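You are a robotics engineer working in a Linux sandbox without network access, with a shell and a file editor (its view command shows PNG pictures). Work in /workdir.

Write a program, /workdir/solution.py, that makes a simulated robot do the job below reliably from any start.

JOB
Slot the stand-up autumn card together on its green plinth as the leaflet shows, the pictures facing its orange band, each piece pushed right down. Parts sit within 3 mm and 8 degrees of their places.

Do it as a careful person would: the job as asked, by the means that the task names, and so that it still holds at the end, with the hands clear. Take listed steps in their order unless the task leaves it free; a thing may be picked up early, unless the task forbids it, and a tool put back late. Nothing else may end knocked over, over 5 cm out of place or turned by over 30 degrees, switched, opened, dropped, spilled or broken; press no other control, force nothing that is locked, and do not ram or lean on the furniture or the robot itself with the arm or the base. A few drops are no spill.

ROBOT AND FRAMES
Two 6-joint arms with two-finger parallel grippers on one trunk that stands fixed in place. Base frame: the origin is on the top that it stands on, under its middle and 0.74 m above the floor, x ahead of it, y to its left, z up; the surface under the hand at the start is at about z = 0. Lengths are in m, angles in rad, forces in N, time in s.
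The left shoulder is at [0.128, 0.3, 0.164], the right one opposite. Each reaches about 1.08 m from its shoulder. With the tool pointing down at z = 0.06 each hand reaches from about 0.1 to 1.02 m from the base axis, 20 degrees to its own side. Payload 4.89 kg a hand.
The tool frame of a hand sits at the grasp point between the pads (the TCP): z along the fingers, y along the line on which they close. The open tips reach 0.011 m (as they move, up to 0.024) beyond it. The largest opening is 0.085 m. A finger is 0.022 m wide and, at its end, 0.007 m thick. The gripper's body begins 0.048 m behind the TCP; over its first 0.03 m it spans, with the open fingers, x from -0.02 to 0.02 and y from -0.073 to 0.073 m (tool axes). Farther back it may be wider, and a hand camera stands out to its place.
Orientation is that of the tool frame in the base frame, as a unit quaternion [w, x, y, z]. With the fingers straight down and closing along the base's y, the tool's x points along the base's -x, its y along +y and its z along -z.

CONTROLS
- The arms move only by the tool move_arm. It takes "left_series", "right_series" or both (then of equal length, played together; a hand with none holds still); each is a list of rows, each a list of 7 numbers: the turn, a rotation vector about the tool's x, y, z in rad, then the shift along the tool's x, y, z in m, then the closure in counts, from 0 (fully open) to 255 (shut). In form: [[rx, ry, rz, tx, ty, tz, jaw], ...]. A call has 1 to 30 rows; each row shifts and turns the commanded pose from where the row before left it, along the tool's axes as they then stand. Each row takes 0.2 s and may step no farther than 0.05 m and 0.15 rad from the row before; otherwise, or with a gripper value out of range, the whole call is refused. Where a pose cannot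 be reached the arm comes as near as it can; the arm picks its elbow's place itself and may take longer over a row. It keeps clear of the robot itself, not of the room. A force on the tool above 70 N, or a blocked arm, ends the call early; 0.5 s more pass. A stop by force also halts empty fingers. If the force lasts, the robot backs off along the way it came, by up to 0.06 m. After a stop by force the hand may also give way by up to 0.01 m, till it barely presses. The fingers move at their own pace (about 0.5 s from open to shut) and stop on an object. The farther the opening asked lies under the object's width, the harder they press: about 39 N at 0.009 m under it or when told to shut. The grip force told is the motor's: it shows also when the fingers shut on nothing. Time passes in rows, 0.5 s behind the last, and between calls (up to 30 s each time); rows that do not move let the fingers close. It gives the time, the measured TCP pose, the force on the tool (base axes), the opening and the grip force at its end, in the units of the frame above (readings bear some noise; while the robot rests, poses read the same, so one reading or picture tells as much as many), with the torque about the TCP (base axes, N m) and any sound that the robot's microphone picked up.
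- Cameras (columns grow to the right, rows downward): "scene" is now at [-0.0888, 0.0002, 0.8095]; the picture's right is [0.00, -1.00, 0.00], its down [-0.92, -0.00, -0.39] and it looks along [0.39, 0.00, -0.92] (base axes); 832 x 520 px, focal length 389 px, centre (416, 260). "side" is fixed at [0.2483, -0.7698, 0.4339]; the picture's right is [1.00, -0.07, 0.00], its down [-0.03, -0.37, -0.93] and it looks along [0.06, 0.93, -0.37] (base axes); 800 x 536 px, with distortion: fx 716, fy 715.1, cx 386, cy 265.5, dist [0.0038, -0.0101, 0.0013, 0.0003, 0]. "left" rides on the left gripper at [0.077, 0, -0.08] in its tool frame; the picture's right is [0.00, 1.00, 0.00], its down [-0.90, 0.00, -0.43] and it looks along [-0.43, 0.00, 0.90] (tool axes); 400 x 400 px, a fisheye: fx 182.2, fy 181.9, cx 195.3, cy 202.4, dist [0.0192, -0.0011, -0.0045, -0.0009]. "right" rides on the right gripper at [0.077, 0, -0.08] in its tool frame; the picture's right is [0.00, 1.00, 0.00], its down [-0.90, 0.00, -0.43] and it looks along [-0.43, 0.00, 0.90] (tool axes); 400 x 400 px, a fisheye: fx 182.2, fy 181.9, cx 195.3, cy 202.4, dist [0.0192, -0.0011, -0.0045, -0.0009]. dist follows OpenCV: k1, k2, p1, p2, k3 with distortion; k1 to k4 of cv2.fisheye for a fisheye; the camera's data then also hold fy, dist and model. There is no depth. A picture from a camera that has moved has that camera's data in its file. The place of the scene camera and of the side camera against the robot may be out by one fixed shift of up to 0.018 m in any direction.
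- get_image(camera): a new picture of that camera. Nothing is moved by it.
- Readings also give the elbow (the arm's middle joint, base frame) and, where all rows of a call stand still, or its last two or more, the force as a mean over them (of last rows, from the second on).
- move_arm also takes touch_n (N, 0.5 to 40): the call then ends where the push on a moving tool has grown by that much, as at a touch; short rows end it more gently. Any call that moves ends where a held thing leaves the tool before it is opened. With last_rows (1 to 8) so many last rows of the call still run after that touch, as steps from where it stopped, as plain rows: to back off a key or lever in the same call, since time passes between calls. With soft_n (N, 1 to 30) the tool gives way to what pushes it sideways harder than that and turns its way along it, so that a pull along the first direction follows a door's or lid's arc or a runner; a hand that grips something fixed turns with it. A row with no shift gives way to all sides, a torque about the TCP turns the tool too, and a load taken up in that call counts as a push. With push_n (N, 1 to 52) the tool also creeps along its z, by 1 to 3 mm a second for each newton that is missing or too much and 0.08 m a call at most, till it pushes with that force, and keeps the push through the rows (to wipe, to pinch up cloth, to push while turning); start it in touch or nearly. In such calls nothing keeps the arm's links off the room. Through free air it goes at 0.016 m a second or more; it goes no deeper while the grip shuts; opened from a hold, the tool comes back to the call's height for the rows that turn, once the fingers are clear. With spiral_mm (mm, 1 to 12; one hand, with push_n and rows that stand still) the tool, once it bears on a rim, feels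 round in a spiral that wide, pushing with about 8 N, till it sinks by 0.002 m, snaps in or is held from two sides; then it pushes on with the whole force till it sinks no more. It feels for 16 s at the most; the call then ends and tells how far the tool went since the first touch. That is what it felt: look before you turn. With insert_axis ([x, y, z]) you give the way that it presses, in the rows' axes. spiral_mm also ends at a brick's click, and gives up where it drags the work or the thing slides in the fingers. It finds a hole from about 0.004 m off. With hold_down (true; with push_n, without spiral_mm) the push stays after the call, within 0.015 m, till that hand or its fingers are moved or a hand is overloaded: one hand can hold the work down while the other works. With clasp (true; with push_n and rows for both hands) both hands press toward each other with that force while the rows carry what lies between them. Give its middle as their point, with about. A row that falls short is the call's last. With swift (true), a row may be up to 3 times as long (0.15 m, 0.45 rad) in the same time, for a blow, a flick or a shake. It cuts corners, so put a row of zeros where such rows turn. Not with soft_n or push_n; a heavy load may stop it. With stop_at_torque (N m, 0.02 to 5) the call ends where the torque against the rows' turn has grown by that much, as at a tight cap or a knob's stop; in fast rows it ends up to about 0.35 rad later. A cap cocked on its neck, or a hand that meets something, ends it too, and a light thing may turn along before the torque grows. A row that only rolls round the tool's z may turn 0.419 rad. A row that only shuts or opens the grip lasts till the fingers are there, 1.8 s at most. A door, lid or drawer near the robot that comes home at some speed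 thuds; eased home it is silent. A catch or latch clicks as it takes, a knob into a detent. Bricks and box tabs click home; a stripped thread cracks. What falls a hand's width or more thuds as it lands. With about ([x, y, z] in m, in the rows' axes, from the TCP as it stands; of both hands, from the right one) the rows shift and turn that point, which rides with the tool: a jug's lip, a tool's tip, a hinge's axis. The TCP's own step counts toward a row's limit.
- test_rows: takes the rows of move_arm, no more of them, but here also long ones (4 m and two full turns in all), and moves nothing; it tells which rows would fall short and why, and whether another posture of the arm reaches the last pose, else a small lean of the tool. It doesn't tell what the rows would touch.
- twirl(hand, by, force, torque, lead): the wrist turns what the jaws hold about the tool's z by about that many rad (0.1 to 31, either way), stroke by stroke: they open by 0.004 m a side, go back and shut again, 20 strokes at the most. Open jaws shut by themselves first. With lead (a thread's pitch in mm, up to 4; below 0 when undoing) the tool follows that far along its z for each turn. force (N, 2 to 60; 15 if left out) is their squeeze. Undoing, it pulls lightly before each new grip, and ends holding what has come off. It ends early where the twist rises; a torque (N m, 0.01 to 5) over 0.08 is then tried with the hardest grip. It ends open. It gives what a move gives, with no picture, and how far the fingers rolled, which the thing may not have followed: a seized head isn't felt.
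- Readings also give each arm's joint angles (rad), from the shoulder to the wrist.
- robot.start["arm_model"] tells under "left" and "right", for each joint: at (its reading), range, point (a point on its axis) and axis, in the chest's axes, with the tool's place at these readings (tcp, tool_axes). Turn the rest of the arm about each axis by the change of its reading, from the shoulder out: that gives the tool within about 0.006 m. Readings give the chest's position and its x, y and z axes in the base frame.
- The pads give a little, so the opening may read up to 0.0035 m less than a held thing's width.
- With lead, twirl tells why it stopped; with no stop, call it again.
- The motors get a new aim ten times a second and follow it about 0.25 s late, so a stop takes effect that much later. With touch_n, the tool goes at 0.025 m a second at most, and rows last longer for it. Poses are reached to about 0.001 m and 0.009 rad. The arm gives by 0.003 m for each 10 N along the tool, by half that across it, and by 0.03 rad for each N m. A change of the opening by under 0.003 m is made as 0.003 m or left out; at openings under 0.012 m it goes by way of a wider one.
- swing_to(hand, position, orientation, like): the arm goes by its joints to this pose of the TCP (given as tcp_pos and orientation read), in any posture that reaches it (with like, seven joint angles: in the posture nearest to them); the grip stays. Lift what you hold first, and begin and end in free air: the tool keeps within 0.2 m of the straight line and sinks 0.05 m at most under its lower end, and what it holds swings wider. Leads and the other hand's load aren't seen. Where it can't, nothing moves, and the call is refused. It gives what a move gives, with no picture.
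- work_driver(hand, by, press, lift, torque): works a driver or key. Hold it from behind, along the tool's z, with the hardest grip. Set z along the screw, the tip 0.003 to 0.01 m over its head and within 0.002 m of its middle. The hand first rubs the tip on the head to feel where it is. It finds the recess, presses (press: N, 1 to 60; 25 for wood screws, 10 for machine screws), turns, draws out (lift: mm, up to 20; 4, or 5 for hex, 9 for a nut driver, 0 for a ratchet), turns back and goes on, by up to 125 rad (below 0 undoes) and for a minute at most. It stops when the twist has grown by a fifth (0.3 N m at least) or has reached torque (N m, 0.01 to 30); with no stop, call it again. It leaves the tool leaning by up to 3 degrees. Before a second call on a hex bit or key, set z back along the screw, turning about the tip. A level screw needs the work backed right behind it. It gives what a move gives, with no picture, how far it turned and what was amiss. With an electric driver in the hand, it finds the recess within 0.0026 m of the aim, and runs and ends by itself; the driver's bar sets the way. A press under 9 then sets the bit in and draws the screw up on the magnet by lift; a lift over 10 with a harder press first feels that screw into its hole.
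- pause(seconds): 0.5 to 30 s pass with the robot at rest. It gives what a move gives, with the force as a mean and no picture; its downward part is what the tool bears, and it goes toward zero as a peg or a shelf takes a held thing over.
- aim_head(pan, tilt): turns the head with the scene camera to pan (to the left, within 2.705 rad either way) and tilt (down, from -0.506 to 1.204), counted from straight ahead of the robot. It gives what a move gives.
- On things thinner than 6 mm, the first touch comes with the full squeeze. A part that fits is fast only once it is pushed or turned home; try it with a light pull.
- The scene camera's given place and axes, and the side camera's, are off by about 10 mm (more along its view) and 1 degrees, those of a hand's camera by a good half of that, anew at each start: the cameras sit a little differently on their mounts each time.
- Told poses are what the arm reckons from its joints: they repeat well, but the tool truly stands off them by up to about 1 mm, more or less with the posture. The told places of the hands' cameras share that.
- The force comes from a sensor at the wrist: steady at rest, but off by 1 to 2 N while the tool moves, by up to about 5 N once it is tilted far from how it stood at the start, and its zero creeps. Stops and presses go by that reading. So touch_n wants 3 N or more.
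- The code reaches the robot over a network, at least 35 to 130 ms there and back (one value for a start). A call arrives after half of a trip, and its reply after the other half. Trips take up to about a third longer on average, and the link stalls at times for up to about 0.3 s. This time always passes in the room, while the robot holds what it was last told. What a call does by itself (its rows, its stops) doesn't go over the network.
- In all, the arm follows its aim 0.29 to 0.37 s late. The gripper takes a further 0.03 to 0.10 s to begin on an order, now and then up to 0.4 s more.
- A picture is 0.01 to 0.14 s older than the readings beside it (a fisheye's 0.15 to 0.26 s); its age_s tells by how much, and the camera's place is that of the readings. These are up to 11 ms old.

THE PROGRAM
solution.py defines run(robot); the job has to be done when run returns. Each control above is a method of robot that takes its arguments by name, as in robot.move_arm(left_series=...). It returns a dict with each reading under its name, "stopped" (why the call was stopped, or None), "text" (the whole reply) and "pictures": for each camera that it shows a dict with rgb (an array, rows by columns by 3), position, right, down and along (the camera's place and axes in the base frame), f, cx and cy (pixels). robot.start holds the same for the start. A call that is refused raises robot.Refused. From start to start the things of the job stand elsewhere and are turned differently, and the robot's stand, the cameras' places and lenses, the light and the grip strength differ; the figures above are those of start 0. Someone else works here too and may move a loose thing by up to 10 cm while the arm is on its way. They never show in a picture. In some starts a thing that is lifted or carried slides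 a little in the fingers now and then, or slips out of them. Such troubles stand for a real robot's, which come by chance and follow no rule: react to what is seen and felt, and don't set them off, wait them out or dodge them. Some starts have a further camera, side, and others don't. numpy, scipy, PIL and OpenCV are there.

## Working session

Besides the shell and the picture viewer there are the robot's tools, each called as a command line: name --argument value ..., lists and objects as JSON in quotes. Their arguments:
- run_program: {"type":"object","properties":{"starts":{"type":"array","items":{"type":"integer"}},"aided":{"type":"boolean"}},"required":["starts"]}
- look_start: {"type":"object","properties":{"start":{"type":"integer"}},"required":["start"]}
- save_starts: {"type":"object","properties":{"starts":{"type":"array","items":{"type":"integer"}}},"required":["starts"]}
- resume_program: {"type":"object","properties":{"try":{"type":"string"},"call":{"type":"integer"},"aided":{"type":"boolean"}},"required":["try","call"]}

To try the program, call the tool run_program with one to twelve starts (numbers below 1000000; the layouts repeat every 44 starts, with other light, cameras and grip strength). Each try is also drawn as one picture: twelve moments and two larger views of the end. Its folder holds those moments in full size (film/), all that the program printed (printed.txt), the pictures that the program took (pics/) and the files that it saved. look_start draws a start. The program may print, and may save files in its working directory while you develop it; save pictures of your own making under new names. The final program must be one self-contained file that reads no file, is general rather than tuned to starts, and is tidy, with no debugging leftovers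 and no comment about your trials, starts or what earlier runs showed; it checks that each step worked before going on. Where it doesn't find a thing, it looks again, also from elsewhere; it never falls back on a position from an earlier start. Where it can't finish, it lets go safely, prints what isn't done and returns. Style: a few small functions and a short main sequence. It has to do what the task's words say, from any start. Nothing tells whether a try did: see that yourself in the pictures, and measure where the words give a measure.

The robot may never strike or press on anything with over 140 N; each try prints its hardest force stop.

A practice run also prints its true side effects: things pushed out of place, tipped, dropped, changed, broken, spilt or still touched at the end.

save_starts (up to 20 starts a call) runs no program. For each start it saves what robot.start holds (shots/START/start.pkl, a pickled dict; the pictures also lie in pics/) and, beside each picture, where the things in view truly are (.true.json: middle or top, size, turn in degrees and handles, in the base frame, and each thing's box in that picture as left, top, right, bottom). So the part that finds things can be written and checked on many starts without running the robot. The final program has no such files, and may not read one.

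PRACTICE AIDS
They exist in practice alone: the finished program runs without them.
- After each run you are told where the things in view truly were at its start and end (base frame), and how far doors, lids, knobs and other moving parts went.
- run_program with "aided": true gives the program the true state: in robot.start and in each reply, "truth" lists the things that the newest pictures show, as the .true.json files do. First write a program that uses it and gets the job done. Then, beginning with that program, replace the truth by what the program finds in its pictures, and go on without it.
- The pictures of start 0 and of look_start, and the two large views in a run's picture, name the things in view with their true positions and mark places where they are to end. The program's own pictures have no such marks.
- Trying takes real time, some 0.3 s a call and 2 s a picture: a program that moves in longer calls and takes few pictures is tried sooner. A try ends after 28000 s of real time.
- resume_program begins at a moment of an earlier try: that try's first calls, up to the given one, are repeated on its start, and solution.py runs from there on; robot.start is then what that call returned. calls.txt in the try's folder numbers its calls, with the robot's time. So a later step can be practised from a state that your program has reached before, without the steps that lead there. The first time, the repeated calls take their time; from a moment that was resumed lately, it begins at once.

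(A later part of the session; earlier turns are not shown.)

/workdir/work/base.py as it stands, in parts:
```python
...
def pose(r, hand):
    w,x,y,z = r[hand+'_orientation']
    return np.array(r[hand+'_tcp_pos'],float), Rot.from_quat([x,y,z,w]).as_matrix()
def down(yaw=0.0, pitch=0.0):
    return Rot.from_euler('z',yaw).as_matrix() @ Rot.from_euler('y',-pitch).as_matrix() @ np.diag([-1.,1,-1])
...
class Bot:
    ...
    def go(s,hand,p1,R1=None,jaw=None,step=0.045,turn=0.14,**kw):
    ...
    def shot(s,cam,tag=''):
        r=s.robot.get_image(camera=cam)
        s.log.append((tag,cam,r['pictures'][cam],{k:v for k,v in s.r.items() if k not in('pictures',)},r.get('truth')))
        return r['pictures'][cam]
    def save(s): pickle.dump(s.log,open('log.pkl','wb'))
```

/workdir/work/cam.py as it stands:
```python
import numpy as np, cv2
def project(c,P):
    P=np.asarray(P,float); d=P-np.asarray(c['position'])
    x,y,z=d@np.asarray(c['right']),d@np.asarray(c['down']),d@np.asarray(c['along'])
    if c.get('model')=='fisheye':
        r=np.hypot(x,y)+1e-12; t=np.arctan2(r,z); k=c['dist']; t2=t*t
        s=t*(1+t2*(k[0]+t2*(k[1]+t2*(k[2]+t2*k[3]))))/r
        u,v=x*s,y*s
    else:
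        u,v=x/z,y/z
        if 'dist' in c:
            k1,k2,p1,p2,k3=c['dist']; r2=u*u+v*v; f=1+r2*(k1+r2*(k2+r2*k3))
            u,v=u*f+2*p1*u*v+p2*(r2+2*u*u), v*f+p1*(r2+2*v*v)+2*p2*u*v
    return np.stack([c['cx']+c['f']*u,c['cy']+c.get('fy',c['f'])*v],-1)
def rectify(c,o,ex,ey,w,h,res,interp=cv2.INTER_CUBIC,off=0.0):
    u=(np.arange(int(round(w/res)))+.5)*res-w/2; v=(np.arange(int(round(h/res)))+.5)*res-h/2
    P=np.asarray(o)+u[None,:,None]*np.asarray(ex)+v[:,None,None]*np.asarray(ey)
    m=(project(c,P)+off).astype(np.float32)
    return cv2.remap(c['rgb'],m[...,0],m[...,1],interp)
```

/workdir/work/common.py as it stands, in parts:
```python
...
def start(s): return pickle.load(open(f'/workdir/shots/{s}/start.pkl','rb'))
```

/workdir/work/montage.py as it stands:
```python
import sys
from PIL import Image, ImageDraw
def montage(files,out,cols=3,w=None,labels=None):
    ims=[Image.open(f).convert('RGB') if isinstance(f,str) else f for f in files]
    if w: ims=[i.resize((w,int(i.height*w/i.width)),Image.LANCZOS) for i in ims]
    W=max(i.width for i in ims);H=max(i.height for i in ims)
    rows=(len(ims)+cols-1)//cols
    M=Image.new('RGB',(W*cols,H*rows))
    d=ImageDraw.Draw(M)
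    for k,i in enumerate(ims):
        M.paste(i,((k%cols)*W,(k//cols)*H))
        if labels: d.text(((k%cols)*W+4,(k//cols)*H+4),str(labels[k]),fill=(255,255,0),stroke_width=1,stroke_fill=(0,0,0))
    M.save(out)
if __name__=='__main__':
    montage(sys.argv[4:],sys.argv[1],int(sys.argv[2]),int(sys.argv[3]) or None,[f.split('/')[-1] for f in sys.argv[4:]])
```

```bash
cd /workdir; cat runs/007_start6/printed.txt
```

```text
arrive [-0.2 -0.9  0.1] [-6.94 -1.96  4.27] [0.2 0.9 0. ] [-0.11  0.03  0.03] 0.0851 0.0 None 4.1
pause [-0.3 -0.9  0.2] [-8.68  2.15  4.27] [-0.1  0.7  0.1] [-0.09  0.01  0.01] 0.0851 0.0 None 5.7
zero [-0.3 -0.9  0.2] [-8.68  2.15  4.27] [-0.1  0.9  0.1] [-0.12  0.    0.01] 0.0851 0.0 None 6.5
zero [-0.3 -0.9  0.2] [-8.68  2.15  4.27] [-0.1  0.8  0.3] [-0.1   0.    0.01] 0.0851 0.0 None 7.4
+y [-0.3 -0.9  0.2] [-8.68  2.15  4.27] [-0.2  0.8  0.2] [-0.11 -0.02  0.02] 0.0851 0.2 None 8.2
+y [ 0.8 -1.   0.1] [-8.68  2.15  4.27] [-0.5  1.1 -0.3] [-0.16 -0.06  0.01] 0.0851 0.0 None 9.1
+y [ 0.7 -1.   0.1] [-8.68  2.15  4.27] [-0.2  0.9 -0.3] [-0.12 -0.02  0.01] 0.0851 0.1 None 9.9
+y [ 0.9 -0.3 -0.1] [-8.68  2.15  4.27] [-0.5  0.4  0. ] [-0.04 -0.07  0.  ] 0.0851 0.1 None 10.8
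+y [ 0.9 -0.4 -0.1] [-8.68  2.15  4.27] [-0.3  0.5  0.1] [-0.06 -0.04  0.  ] 0.0851 0.1 None 11.6
+y [ 0.9 -0.4 -0.1] [-8.68  2.15  4.27] [-0.3  0.4  0.1] [-0.05 -0.04 -0.01] 0.0851 0.1 None 12.5
-y [ 0.9 -0.4 -0.1] [-8.68  2.15  4.27] [-0.5  0.5 -0.2] [-0.06 -0.06  0.  ] 0.0851 0.1 None 13.3
-y [ 0.9 -0.4 -0.1] [-8.68  2.15  4.27] [-0.3  0.5  0.1] [-0.06 -0.02 -0.01] 0.0851 0.1 None 14.2
-y [ 0.9 -0.4 -0.1] [-8.68  2.15  4.27] [-0.4  0.5  0. ] [-0.06 -0.04  0.  ] 0.0851 0.1 None 15.0
-y [ 0.9 -0.4 -0.1] [-8.68  2.15  4.27] [-0.2  0.4  0. ] [-0.05 -0.03 -0.01] 0.0851 0.0 None 15.9
-y [ 0.9 -0.4 -0.1] [-8.68  2.15  4.27] [-0.4  0.7  0.1] [-0.08 -0.05  0.01] 0.0851 0.2 None 16.7
-y [-0.3 -0.7  0.2] [-8.68  2.15  4.27] [ 0.   0.3 -0.1] [-0.03  0.02  0.  ] 0.0851 0.1 None 17.6
fix [0.1 0.2 0. ] [ 1.52 -1.3  -7.01] [-0.7  0.   0.1] [ 0.01 -0.08  0.  ] 0.0851 0.2 None 18.4
fix [0.1 0.1 0. ] [ 1.52 -1.3   4.27] [-0.5  0.2 -0.1] [-0.02 -0.06  0.01] 0.0851 0.0 None 19.3
fix [0.1 0.1 0. ] [ 1.52 -1.3   4.27] [-0.5  0.1 -0.3] [ 0.01 -0.06  0.01] 0.0851 0.1 None 20.1
fix [0.1 0.1 0. ] [ 1.52 -1.3  -7.01] [-0.4  0.5 -0.2] [-0.06 -0.04  0.01] 0.0851 0.0 None 21.0
jaw60 [-0.3 -0.9  0.1] [2.82 0.22 2.98] [ 0.3  0.7 -0.8] [-0.09  0.04  0.02] 0.0654 0.1 None 21.8
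jaw120 [0.1 0.  0. ] [-6.08  5.19  4.27] [ 0.3  0.4 -0.4] [-0.05  0.06  0.  ] 0.0452 0.1 None 22.7
jaw160 [ 0.1 -0.1  0. ] [ 2.82  0.22 -4.19] [ 0.1  0.4 -0.3] [-0.04  0.03  0.  ] 0.0319 0.1 None 24.1
jaw180 [ 0.1 -0.1 -0.1] [ 2.82  0.22 -4.19] [ 0.   0.3 -0.1] [-0.02  0.02  0.  ] 0.0251 0.1 None 25.0
jaw200 [ 0.1 -0.1 -0.1] [2.82 0.22 4.27] [0.3 0.2 0.2] [-0.02  0.06  0.  ] 0.0179 0.1 None 26.4
jaw220 [ 0.1  0.1 -0.2] [-9.53 -5.    4.27] [ 0.5 -0.5  0.3] [0.1  0.09 0.  ] 0.0122 0.1 None 27.3
jaw240 [ 0.1 -0.1 -0.2] [ 2.82  0.22 -4.19] [-0.5 -0.5 -0.2] [ 0.08 -0.05  0.  ] 0.0042 0.1 None 28.7
jaw255 [-0.1  0.2  0.7] [ 2.82  0.22 -4.19] [-0.4 -0.2  0.1] [ 0.03 -0.06 -0.02] 0.0 16.6 None 29.6
jaw190 [-0.1  0.3 -0.4] [2.82 0.22 2.98] [-0.2  0.  -0.3] [ 0.01  0.   -0.01] 0.022 0.2 None 30.4
down [-0.6 -0.3  0.7] [-6.09  5.2   2.98] [0.1 0.2 0.6] [-0.01  0.03  0.02] 0.022 0.0 None 31.5
down [ 0.   0.1 -0.7] [ 2.82  0.22 -4.19] [ 0.2 -0.1 -0.4] [0.01 0.03 0.  ] 0.022 0.0 None 33.2
shut [ 0.1  0.  -0.7] [ 1.3   1.52 -4.19] [ 0.8 -0.2 -0.1] [0.04 0.1  0.01] 0.003 16.6 None 34.3
right_gripper_force: 16.6
right_joint angles: [0.4, 0.079, 0.0, 2.344, 2.423, 1.569, 1.819]
right_elbow: [0.088, -0.4012, 0.5879]
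right joints allow a turn about the tool's z of: [1.222, -4.887]
chest position: [0.0001, -0.0002, 0.1639]
chest axes: [[1.0, 0.0, 0.0], [0.0, 1.0, 0.0], [0.0, 0.0, 1.0]]
pause [ 0.1  0.  -0.7] [ 1.3   1.52 -4.19] [ 0.8 -0.1 -0.1] [0.02 0.11 0.01] 0.0027 16.4 None 35.9
up [0.2 0.3 2.1] [ 2.82  0.22 -4.19] [ 0.9 -0.1  0. ] [0.04 0.13 0.  ] 0.0027 16.5 None 36.8
up [0.2 0.2 5.3] [ 2.82  0.22 -4.19] [ 0.2  0.4 -0.6] [-0.03  0.04  0.  ] 0.0027 16.6 None 37.6
up [0.1 0.1 8.3] [ 1.3   1.52 -4.19] [ 0.  -0.4 -0.2] [0.09 0.01 0.  ] 0.0027 16.3 None 38.5
up [ 0.   0.  11.4] [ 2.82  0.22 -4.19] [ 0.3  0.2 -0.6] [-0.02  0.04  0.01] 0.0027 16.5 None 39.3
up [-0.1  0.   0.3] [-2.82 -0.22  2.98] [ 0.1  0.1 -0.9] [0.   0.04 0.01] 0.0027 15.6 None 40.4
over [ 0.59  0.24 -0.4 ] [ 0.7  -1.88 -7.67] [ 0.7 -0.3 -0.3] [ 0.05  0.12 -0.01] 0.0027 16.4 None 44.3
over [-0.31 -0.36  0.  ] [-3.26  3.05  0.52] [-0.1 -0.3 -0.5] [0.05 0.01 0.  ] 0.0027 16.7 None 46.5
over [-0.11  0.24  0.2 ] [ 4.44 -0.48  0.52] [ 0.2 -0.1 -0.3] [0.03 0.04 0.  ] 0.0027 16.5 None 47.4
ins [ 0.29  0.34 -0.8 ] [ 4.44 -0.48  0.52] [-0.6 -0.3  0.2] [ 0.05 -0.07  0.01] 0.0027 16.0 None 50.4
ins [ 0.29  0.34 -2.1 ] [ 4.44 -0.48  0.52] [-0.8 -0.1  0.3] [ 0.03 -0.09  0.03] 0.0027 16.1 None 51.2
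ins [ 0.19  0.34 -2.9 ] [ 4.44 -0.48  0.52] [-0.3 -0.5 -0.1] [ 0.08 -0.02  0.02] 0.0027 16.4 None 52.1
ins [ 0.19  0.34 -4.1 ] [ 4.44 -0.48  0.52] [-0.4  0.  -0.3] [ 0.   -0.04  0.03] 0.0027 16.4 None 52.9
ins [-0.11  0.24 -5.  ] [ 4.44 -0.48  0.52] [0.1 0.5 0. ] [-0.07  0.02  0.03] 0.0027 16.8 None 53.8
ins [-0.11  0.24 -5.2 ] [ 4.44 -0.48  0.52] [-0.1  0.6  0.3] [-0.09  0.    0.04] 0.0027 16.4 None 54.6
ins [ 0.19  0.24 -6.3 ] [ 4.44 -0.48  0.52] [0.4 0.7 0.4] [-0.1   0.08  0.  ] 0.0027 16.7 None 55.5
ins [ 0.09  0.04 -7.1 ] [ 4.44 -0.48  0.52] [0.6 0.7 0.9] [-0.07  0.07  0.  ] 0.0027 16.4 None 56.3
ins [ 0.39  0.54 -8.5 ] [ 5.14 -2.36  0.52] [0.9 0.7 0.9] [0.02 0.02 0.01] 0.0027 16.4 None 57.2
ins [ 0.49  0.44 -9.7 ] [ 4.44 -0.48  0.52] [0.2 1.1 0.8] [-0.08 -0.01  0.01] 0.0027 16.5 None 58.2
ins [  0.29   0.54 -10.6 ] [ 4.44 -0.48  0.52] [0.  0.7 0.3] [-0.05 -0.01  0.01] 0.0027 16.3 None 59.0
ins [  0.19   0.54 -11.7 ] [ 4.44 -0.48  0.52] [0.7 0.6 0.6] [-0.05  0.12  0.01] 0.0027 16.6 None 59.9
ins [  0.39   0.64 -12.8 ] [ 4.44 -0.48  0.52] [ 0.  -0.1  0.4] [0.02 0.01 0.02] 0.0027 16.3 None 60.7
ins [  0.49   0.44 -13.8 ] [ 4.44 -0.48  0.52] [ 0.  -0.3  0.7] [0.06 0.   0.01] 0.0027 16.5 None 61.6
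[{'name': 'green slotted plinth', 'centre': [0.312, 0.058, 0.007], 'size': [0.21, 0.14, 0.014], 'yaw': 41.0, 'tilt': 0, 'foot_top_z': [0.0, 0.014]}, {'name': 'toadstool cut-out', 'centre': [0.362, 0.039, 0.031], 'size': [0.039, 0.003, 0.052], 'yaw': 41.0, 'tilt': 0, 'foot_top_z': [0.005, 0.057]}]
```

```bash
cd /workdir && python3 -c "
import sys; sys.path.insert(0,'work')
from cam import *; from common import *; import pickle
from montage import montage
from PIL import Image
L=pickle.load(open('runs/007_start6/log.pkl','rb'))
idx=[0,2,4,5,6,7]
montage([Image.fromarray(L[i][2]['rgb']).crop((70,100,330,360)) for i in idx],'work/a.png',3,520,[L[i][0] for i in idx])
"
```

```text
(no output)
```

View /workdir/work/a.png

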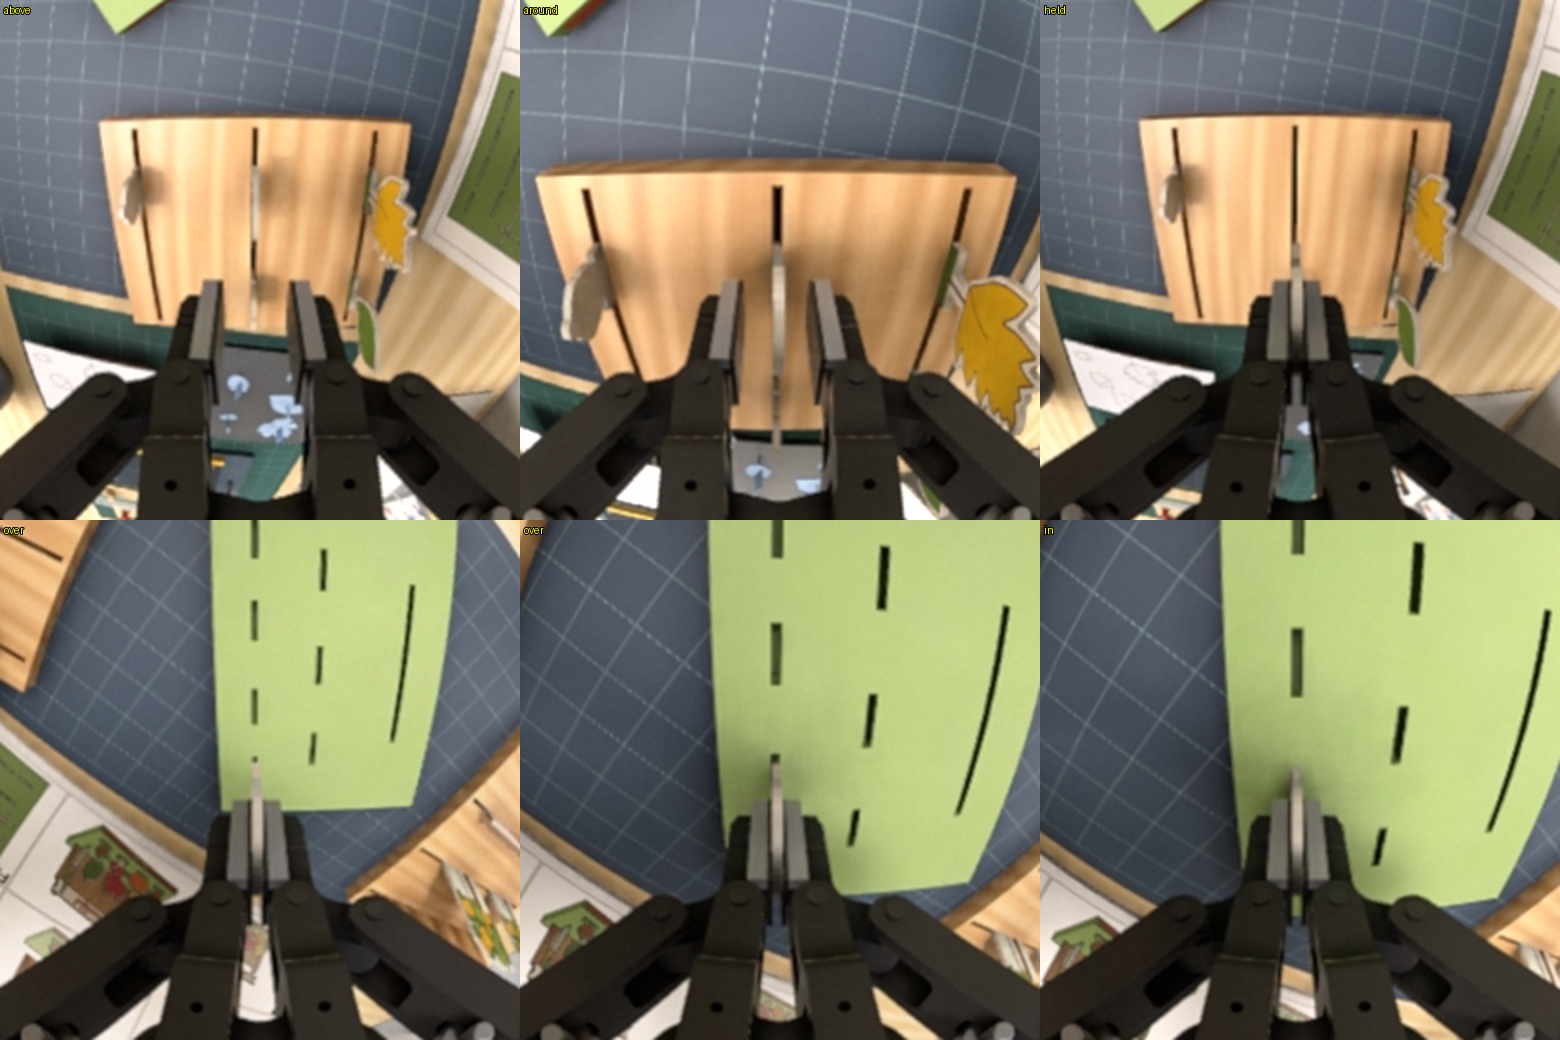

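```bash
cd /workdir && cat > work/exp4.py <<'EOF'
np.set_printoptions(precision=2,suppress=True,linewidth=160)
def run(robot):
    b=Bot(robot)
    side=robot.start['pictures']['side']; H='left' if side['position'][1]>0 else 'right'; sg=1 if H=='left' else -1
    T=robot.start['truth']
    def show(tag):
        p,R=pose(b.r,H); print(tag,p*1e3,np.array(b.r[H+'_contact_force']),b.r[H+'_grip_width'],b.r[H+'_gripper_force'],b.r['stopped'])
    for h in('left','right'):
        p,R=pose(b.r,h); b.go(h,[p[0],p[1],0.38]); b.go(h,[0.38,0.42 if h=='left' else -0.42,0.38])
    names=['pumpkin cut-out','red maple leaf cut-out','woodgrain backdrop','tree panel','greeting banner'] if H=='left' else ['acorn cut-out','toadstool cut-out','yellow birch leaf cut-out','green beech leaf cut-out']
    for n in names:
        t=[t for t in T if t['name']==n][-1]
        a=np.radians(t['yaw']+(180 if H=='left' else 0)); R=down(a); c=np.array(t['centre']); top=t['foot_top_z'][1]
        g=np.array([c[0],c[1],top-0.004])
        b.go(H,[c[0],c[1],0.26],R,jaw=180); b.go(H,g+[0,0,0.03],R); b.go(H,g,R,touch_n=5); b.go(H,g,R); b.go(H,g,R,jaw=255); show('grip '+n)
        g2,R2=pose(b.r,H)
        b.go(H,g+[0,0,0.02],R,step=0.005); b.go(H,[c[0],c[1],0.26],R)
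        al=side['along'].copy(); q=side['position']+al*(0.30 if t['size'][0]>0.1 else 0.27); q[2]+=t['size'][2]/2
        Rs=down(0 if H=='right' else 0.0)
        q2=np.array([max(q[0],0.36),q[1],q[2]]); q2[1]=side['position'][1]-sg*0.30
        if H=='right': q2=side['position']+al*0.42+0.15*side['right']; q2[2]+=t['size'][2]/2
        b.go(H,[c[0],c[1],q2[2]],R); b.go(H,q2,Rs); b.r=robot.pause(seconds=0.5); show('shown'); b.shot('side',n)
        b.go(H,[c[0],c[1],0.30],R); b.go(H,g2+[0,0,0.02],R); b.go(H,g2+[0,0,0.013],R); b.go(H,g2,R,touch_n=4); show('back')
        b.go(H,pose(b.r,H)[0],R,jaw=180); b.go(H,[c[0],c[1],0.26],R)
    # drag test on the plinth, then the holder
    for n in ['green slotted plinth']:
        t=[t for t in T if t['name']==n][0]; c=np.array(t['centre'])
        b.go(H,[c[0],c[1],0.26],down(),jaw=0); b.go(H,[c[0],c[1],0.045]); b.go(H,[c[0],c[1],0.0],touch_n=8); show('touch')
        p,R=pose(b.r,H)
        b.r=robot.move_arm(**{H+'_series':[[0,0,0,0,0,0,0]]*4},push_n=12); show('press')
        for k in range(4):
            b.r=robot.move_arm(**{H+'_series':[[0,0,0,0.002,0,0,0]]*9},push_n=12); show('drag')
        b.go(H,pose(b.r,H)[0]+[0,0,0.2]); b.shot(H)
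    b.save()
EOF
cat work/base.py work/exp4.py > solution.py
```

```text
(no output)
```

run_program --starts '[13,24]' --aided true

```text
start 13: the program ran to its end; ended at 132 s after 82 calls; force stops 0; side effects: none; picture: runs/008_start13/film.png
truly, at the start (base frame, m): green slotted plinth middle [0.208, -0.007, 0.007], turned -167.0 degrees; yellow birch leaf cut-out middle [0.38, -0.192, 0.046], turned -91.0 degrees; red maple leaf cut-out middle [0.277, 0.2, 0.044], turned -84.0 degrees; green beech leaf cut-out middle [0.379, -0.268, 0.047], turned -91.0 degrees; acorn cut-out middle [0.24, -0.19, 0.029], turned -91.0 degrees; acorn cut-out middle [0.309, -0.267, 0.029], turned -91.0 degrees; pumpkin cut-out middle [0.268, 0.289, 0.031], turned -84.0 degrees; toadstool cut-out middle [0.31, -0.191, 0.031], turned -91.0 degrees; woodgrain backdrop middle [0.452, 0.262, 0.053], turned -84.0 degrees; tree panel middle [0.388, 0.312, 0.063], turned -84.0 degrees; tree panel middle [0.398, 0.212, 0.063], turned -84.0 degrees; greeting banner middle [0.332, 0.25, 0.02], turned -84.0 degrees; leaflet middle [0.611, -0.022, 0.133], turned -90.0 degrees; blue birch mask middle [0.446, -0.368, 0.016], turned -65.0 degrees; small slotted holder middle [0.31, -0.227, 0.008], turned -91.0 degrees; large slotted holder middle [0.362, 0.253, 0.008], turned -84.0 degrees
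truly, at the end (base frame, m): green slotted plinth middle [0.202, -0.026, 0.007], turned -167.0 degrees; yellow birch leaf cut-out middle [0.378, -0.194, 0.046], turned -91.0 degrees; red maple leaf cut-out middle [0.277, 0.2, 0.044], turned -84.0 degrees; green beech leaf cut-out middle [0.379, -0.27, 0.047], turned -91.0 degrees; acorn cut-out middle [0.241, -0.19, 0.029], turned -91.0 degrees; acorn cut-out middle [0.309, -0.266, 0.029], turned -91.0 degrees; pumpkin cut-out middle [0.268, 0.289, 0.031], turned -84.0 degrees; toadstool cut-out middle [0.31, -0.191, 0.031], turned -91.0 degrees; woodgrain backdrop middle [0.452, 0.262, 0.053], turned -84.0 degrees; tree panel middle [0.388, 0.312, 0.063], turned -84.0 degrees; tree panel middle [0.398, 0.212, 0.063], turned -84.0 degrees; greeting banner middle [0.332, 0.25, 0.02], turned -84.0 degrees; small slotted holder middle [0.31, -0.227, 0.008], turned -91.0 degrees; large slotted holder middle [0.362, 0.253, 0.008], turned -84.0 degrees
grip acorn cut-out [ 308.5 -266.4   49. ] [ 0.6 -0.5  0.3] 0.0028 23.1 None
shown [ 539.6 -297.   288.9] [-0.8  0.1  0. ] 0.0028 23.5 None
back [ 308.8 -266.1   49.6] [-0.8 -0.4  0.5] 0.0028 23.1 None
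grip toadstool cut-out [ 310.6 -191.1   53.8] [-0.9  0.   0. ] 0.0028 23.4 None
shown [ 539.7 -296.9  289.1] [-0.9  0.   0. ] 0.0028 23.3 None
back [ 310.4 -190.8   53.7] [-0.4 -0.3  0.8] 0.0032 22.8 None
grip yellow birch leaf cut-out [ 380.2 -192.4   83.1] [-0.3  0.1  0.3] 0.0028 23.3 None
shown [ 538.7 -297.3  305.6] [-0.7  0.2  0. ] 0.0032 22.6 None
back [ 380.  -192.8   83.4] [-0.3 -0.2  0. ] 0.0032 22.9 None
grip green beech leaf cut-out [ 379.4 -268.2   85.5] [-0.3  0.3  0.1] 0.0032 22.2 None
shown [ 539.9 -296.8  305. ] [-0.6 -0.2  0.1] 0.0032 22.5 None
back [ 379.5 -268.5   85.5] [-0.4  0.1  0. ] 0.0032 23.4 None
stopped stopped in row 2 (right hand): the force on the tool changed by as much as was asked; the commanded pose now lies on the row's line, as far along as the tool got
touch [208.2  -6.6  24.2] [-0.3  0.5  1.7] 0.0853 0.3 stopped in row 2 (right hand): the force on the tool changed by as much as was asked; the commanded pose now lies on the row's line, as far along as the tool got
press [208.1  -6.9  23.2] [-2.  -2.2 11.8] 0.0855 0.6 None
drag [192.6  -6.7  21.8] [ 6.  -1.4 11. ] 0.0864 1.1 None
drag [174.8  -7.   20.8] [ 5.8 -0.7 11.4] 0.0855 0.1 None
drag [156.5  -6.1  20.4] [ 5.9 -0.7 12. ] 0.0855 0.0 None
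drag [138.   -6.9  20. ] [ 5.9  0.1 10.7] 0.0853 0.0 None

start 24: the program ran to its end; ended at 155 s after 99 calls; force stops 1, the hardest at 70 N; side effects: none; picture: runs/008_start24/film.png
truly, at the start (base frame, m): green slotted plinth middle [0.255, -0.044, 0.007], turned 42.0 degrees; yellow birch leaf cut-out middle [0.417, -0.258, 0.046], turned -97.0 degrees; red maple leaf cut-out middle [0.203, 0.185, 0.044], turned -74.0 degrees; green beech leaf cut-out middle [0.408, -0.334, 0.047], turned -97.0 degrees; acorn cut-out middle [0.278, -0.242, 0.029], turned -97.0 degrees; acorn cut-out middle [0.339, -0.326, 0.029], turned -97.0 degrees; pumpkin cut-out middle [0.177, 0.272, 0.031], turned -74.0 degrees; toadstool cut-out middle [0.347, -0.25, 0.031], turned -97.0 degrees; woodgrain backdrop middle [0.363, 0.279, 0.053], turned -74.0 degrees; tree panel middle [0.292, 0.316, 0.063], turned -74.0 degrees; tree panel middle [0.32, 0.22, 0.063], turned -74.0 degrees; greeting banner middle [0.248, 0.245, 0.02], turned -74.0 degrees; leaflet middle [0.595, -0.056, 0.133], turned -87.0 degrees; large slotted holder middle [0.276, 0.254, 0.008], turned -74.0 degrees; small slotted holder middle [0.343, -0.286, 0.008], turned -97.0 degrees
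truly, at the end (base frame, m): green slotted plinth middle [0.185, -0.045, 0.007], turned 42.0 degrees; yellow birch leaf cut-out middle [0.417, -0.258, 0.046], turned -97.0 degrees; red maple leaf cut-out middle [0.202, 0.185, 0.044], turned -74.0 degrees; green beech leaf cut-out middle [0.408, -0.334, 0.047], turned -97.0 degrees; acorn cut-out middle [0.278, -0.242, 0.029], turned -97.0 degrees; acorn cut-out middle [0.339, -0.326, 0.029], turned -97.0 degrees; pumpkin cut-out middle [0.178, 0.271, 0.031], turned -74.0 degrees; toadstool cut-out middle [0.347, -0.25, 0.031], turned -97.0 degrees; woodgrain backdrop middle [0.363, 0.277, 0.053], turned -74.0 degrees; tree panel middle [0.293, 0.315, 0.063], turned -74.0 degrees; tree panel middle [0.429, 0.452, 0.031], turned 122.0 degrees; greeting banner middle [0.248, 0.245, 0.02], turned -74.0 degrees; small slotted holder middle [0.343, -0.286, 0.008], turned -97.0 degrees; blue large acorn mask middle [0.388, -0.438, 0.016], turned -105.0 degrees; blue small acorn mask middle [0.386, -0.498, 0.016], turned -80.0 degrees; blue birch mask middle [0.446, -0.418, 0.016], turned -65.0 degrees
tool changed by as much as was asked; the commanded pose now lies on the row's line, as far along as the tool got
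back [203.  185.   86.7] [-0.4 -0.1 -0.5] 0.0029 20.9 stopped in row 1 (left hand): the force on the tool changed by as much as was asked; the commanded pose now lies on the row's line, as far along as the tool got
grip woodgrain backdrop [363.1 278.8  96.4] [ 0.9  0.2 -0.1] 0.0031 21.1 None
shown [359.1 493.2 305.2] [ 0.  -0.2 -0.6] 0.0029 21.2 None
back [363.4 278.7  97. ] [-0.4  0.  -0.5] 0.0029 21.3 None
grip tree panel [319.7 219.8 117.2] [-0.7 -0.8  1.3] 0.0031 22.2 None
shown [367.4 492.9 321.9] [-0.3 -0.3  0.1] 0.0029 21.4 None
stopped stopped in row 7 (left hand): the held thing left the tool; the commanded pose is now the measured one
back [319.6 219.9 117.7] [0.  0.1 0.4] 0.0 20.7 None
stopped stopped in row 1 (left hand): the force on the tool changed by as much as was asked; the commanded pose now lies on the row's line, as far along as the tool got
stopped stopped in row 1 (left hand): the force on the tool passed its limit at 70 N (the readings are from after the stop); the commanded pose is now the measured one
grip greeting banner [247.5 244.4  38.8] [ 2.8 -1.   0.6] 0.0031 20.8 stopped in row 1 (left hand): the force on the tool passed its limit at 70 N (the readings are from after the stop); the commanded pose is now the measured one
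shown [359.5 493.  273.1] [ 0.1 -0.3 -0.1] 0.0029 20.6 None
stopped stopped in row 1 (left hand): the force on the tool changed by as much as was asked; the commanded pose now lies on the row's line, as far along as the tool got
back [247.6 244.5  47.9] [0.4 0.  0.2] 0.0029 21.3 stopped in row 1 (left hand): the force on the tool changed by as much as was asked; the commanded pose now lies on the row's line, as far along as the tool got
stopped stopped in row 2 (left hand): the force on the tool changed by as much as was asked; the commanded pose now lies on the row's line, as far along as the tool got
touch [255.6 -44.5  24.4] [0.1 0.  1.8] 0.0853 0.2 stopped in row 2 (left hand): the force on the tool changed by as much as was asked; the commanded pose now lies on the row's line, as far along as the tool got
press [255.6 -44.5  24.3] [-2.9  3.  14.1] 0.0855 0.1 None
drag [240.2 -44.8  24.5] [ 6.3 -0.8 11.8] 0.0855 0.6 None
drag [222.4 -45.   24.6] [ 6.4  0.  12.1] 0.0855 0.1 None
drag [204.  -45.4  24.6] [ 5.8 -0.1 12.2] 0.0855 0.2 None
drag [186.2 -45.4  24.5] [ 6.4 -0.2 12.2] 0.0855 0.5 None
```

```bash
cd /workdir; ls runs
```

```text
004_start6
005_start0
006_start6
007_start6
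008_start13
008_start24
```

View /workdir/runs/008_start24/film.png

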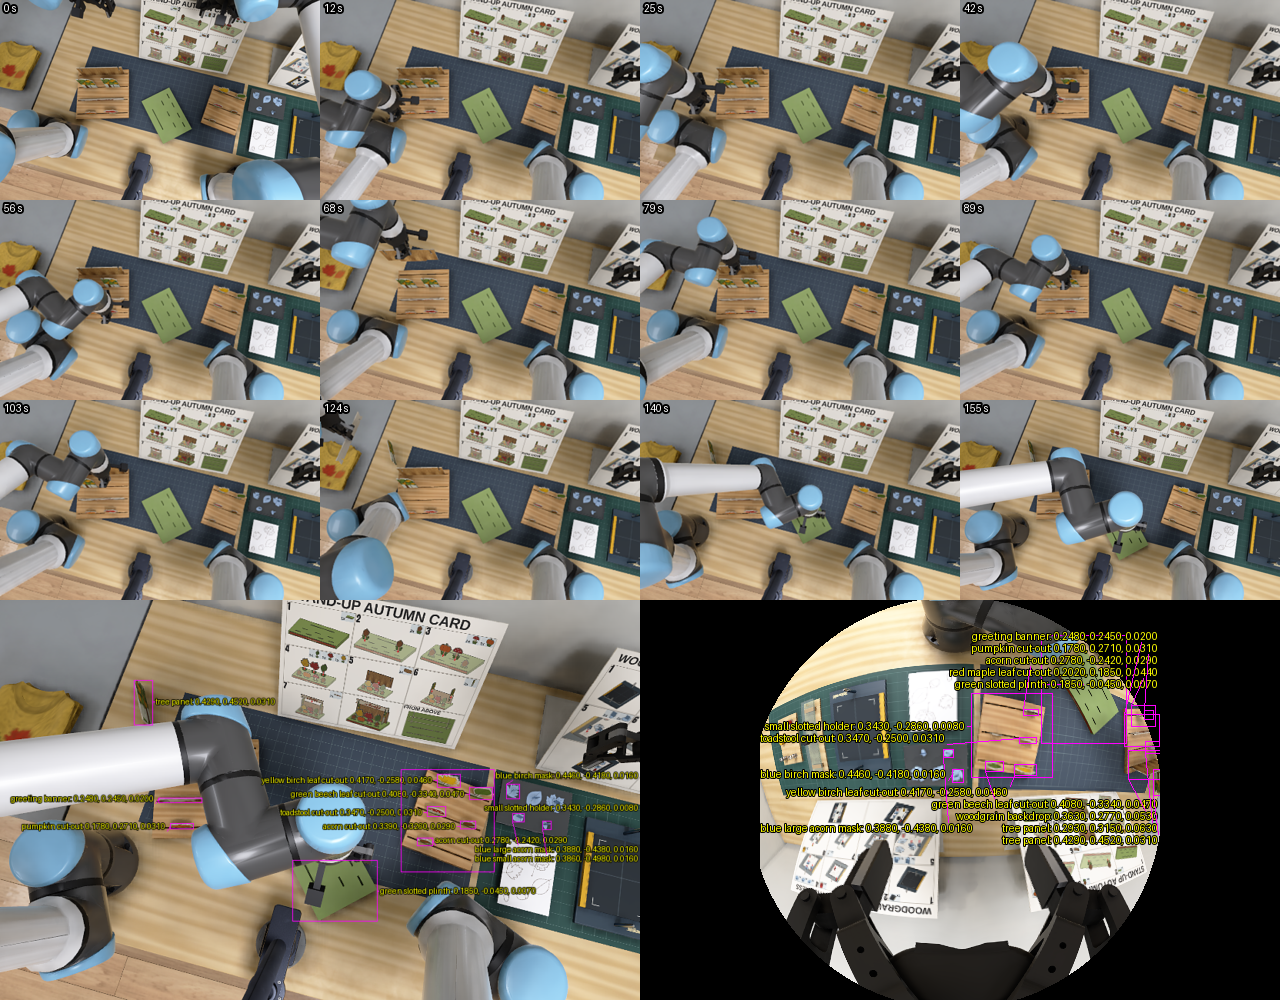

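```bash
cd /workdir && head -c 1500 runs/008_start24/printed.txt; sed -n 52,72p runs/008_start24/calls.txt | tr '\n' ';'; ls runs/008_start24/film; python3 -c "
import sys; sys.path.insert(0,'work')
from cam import *; from common import *; import pickle
from montage import montage
from PIL import Image
from scipy.spatial.transform import Rotation as Rot
ims=[]
for s,H in ((13,'right'),(24,'left')):
    L=pickle.load(open(f'runs/008_start{s}/log.pkl','rb'))
    for tag,cam,c,r,truth in L:
        if cam!='side': continue
        p=np.array(r[H+'_tcp_pos']); print(tag,p,[ (t['centre'],t['yaw'],t['tilt']) for t in truth if t['name']==tag and t['centre'][2]>0.15])
        w=0.22 if tag in('woodgrain backdrop','greeting banner') else 0.08
        ims.append(Image.fromarray(rectify(c,p+[0,0,-0.05],[1 if H=='right' else -1,0,0],[0,0,-1],w,0.16,0.0004)))
W=sum(i.width for i in ims[:7]); M=Image.new('RGB',(max(W,1300),800)); x=0
for i in ims[:6]+[ims[7]]: M.paste(i,(x,0)); x+=i.width
M.paste(ims[6],(0,400)); M.paste(ims[8],(560,400))
M.crop((0,0,1400,800)).save('work/a.png')
"
```

```text
grip pumpkin cut-out [176.7 271.9 161.2] [-0.1 -0.1  0.4] 0.0 20.0 None
shown [368.9 492.6 291.8] [-0.2 -0.1  0. ] 0.0 19.6 None
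back [176.6 272.  161. ] [-0.3 -0.1  0. ] 0.0 20.0 None
grip red maple leaf cut-out [202.9 185.7  77.7] [ 0.1 -0.4  0.3] 0.0031 21.0 None
shown [368.9 492.6 304.2] [-0.2 -0.8 -0.3] 0.0029 21.1 None
stopped stopped in row 1 (left hand): the force on the tool changed by as much as was asked; the commanded pose now lies on the row's line, as far along as the tool got
back [203.  185.   86.7] [-0.4 -0.1 -0.5] 0.0029 20.9 stopped in row 1 (left hand): the force on the tool changed by as much as was asked; the commanded pose now lies on the row's line, as far along as the tool got
grip woodgrain backdrop [363.1 278.8  96.4] [ 0.9  0.2 -0.1] 0.0031 21.1 None
shown [359.1 493.2 305.2] [ 0.  -0.2 -0.6] 0.0029 21.2 None
back [363.4 278.7  97. ] [-0.4  0.  -0.5] 0.0029 21.3 None
grip tree panel [319.7 219.8 117.2] [-0.7 -0.8  1.3] 0.0031 22.2 None
shown [367.4 492.9 321.9] [-0.3 -0.3  0.1] 0.0029 21.4 None
stopped stopped in row 7 (left hand): the held thing left the tool; the commanded pose is now the measured one
back [319.6 219.9 117.7] [0.  0.1 0.4] 0.0 20.7 None
stopped stopped in row 1 (left hand): the force on the tool changed by as much as was asked; the commanded pose now lies on the row's line, as far along as the tool got
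stopped stopped in row 1 (left hand): the force on the tool passed its limit at 70 N (the readings are from after the stop); the 52 79.7 s move_arm;53 80.9 s move_arm;54 82.4 s move_arm;55 84.0 s move_arm;56 85.0 s move_arm;57 86.4 s move_arm;58 88.3 s move_arm;59 89.2 s move_arm;60 90.1 s move_arm;61 91.6 s move_arm;62 92.9 s move_arm;63 94.0 s move_arm;64 97.5 s move_arm;65 98.6 s pause;66 98.7 s get_image;67 100.8 s move_arm;68 103.1 s move_arm;69 104.0 s move_arm;70 105.2 s move_arm;71 106.8 s move_arm;72 108.5 s move_arm;00_0s.png
01_12s.png
02_25s.png
03_42s.png
04_56s.png
05_68s.png
06_79s.png
07_89s.png
08_103s.png
09_124s.png
10_140s.png
11_155s.png
acorn cut-out [ 0.5396 -0.297   0.2889] [([0.539, -0.298, 0.269], 0.0, 0)]
toadstool cut-out [ 0.5397 -0.2969  0.2891] [([0.54, -0.298, 0.267], 0.0, 0)]
yellow birch leaf cut-out [ 0.5387 -0.2973  0.3056] [([0.539, -0.298, 0.269], 0.0, 0)]
green beech leaf cut-out [ 0.5399 -0.2968  0.305 ] [([0.54, -0.298, 0.267], 0.0, 0)]
pumpkin cut-out [0.3689 0.4926 0.2918] []
red maple leaf cut-out [0.3689 0.4926 0.3042] [([0.369, 0.493, 0.27], -180.0, 0)]
woodgrain backdrop [0.3591 0.4932 0.3052] [([0.36, 0.493, 0.261], -180.0, 0)]
tree panel [0.3674 0.4929 0.3219] [([0.367, 0.493, 0.261], -180.0, 2)]
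greeting banner [0.3595 0.493  0.2731] [([0.36, 0.493, 0.254], 180.0, 0)]
```

View /workdir/work/a.png

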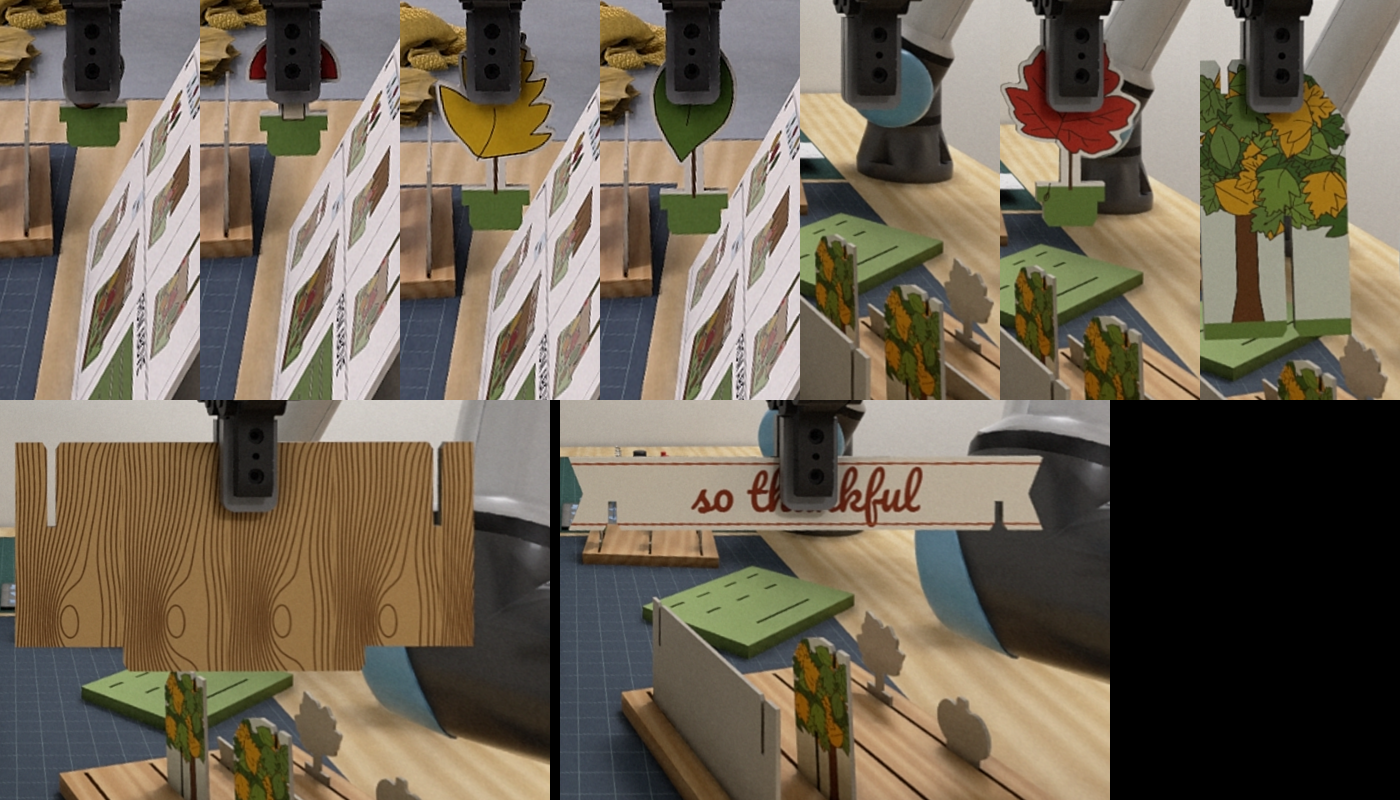

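```bash
cd /workdir && python3 work/montage.py work/a.png 3 520 runs/008_start13/film/{00,08,09,10,11}*.png; tail -14 runs/008_start13/calls.txt | tr '\n' ';'; python3 -c "
import pickle
for s in (13,24):
  L=pickle.load(open(f'runs/008_start{s}/log.pkl','rb'))
  for l in L: print(s,l[3]['clock'],[(t['centre'],t['yaw']) for t in l[4] if 'plinth' in t['name']])
"
```

```text
69 107.5 s move_arm;70 108.7 s move_arm;71 110.4 s move_arm;72 111.9 s move_arm;73 115.0 s move_arm;74 116.8 s move_arm;75 118.6 s move_arm;76 120.2 s move_arm;77 122.7 s move_arm;78 125.3 s move_arm;79 127.8 s move_arm;80 130.3 s move_arm;81 132.1 s move_arm;82 132.1 s get_image;13 23.6 [([0.208, -0.007, 0.007], -167.0)]
13 49.4 [([0.208, -0.007, 0.007], -167.0)]
13 75.7 [([0.208, -0.007, 0.007], -167.0)]
13 101.6 [([0.208, -0.007, 0.007], -167.0)]
13 132.1 [([0.202, -0.026, 0.007], -167.0)]
24 21.7 [([0.255, -0.044, 0.007], 42.0)]
24 46.9 [([0.255, -0.044, 0.007], 42.0)]
24 73.4 [([0.255, -0.044, 0.007], 42.0)]
24 98.6 [([0.255, -0.044, 0.007], 42.0)]
24 123.8 [([0.255, -0.044, 0.007], 42.0)]
24 155.0 [([0.185, -0.045, 0.007], 42.0)]
```

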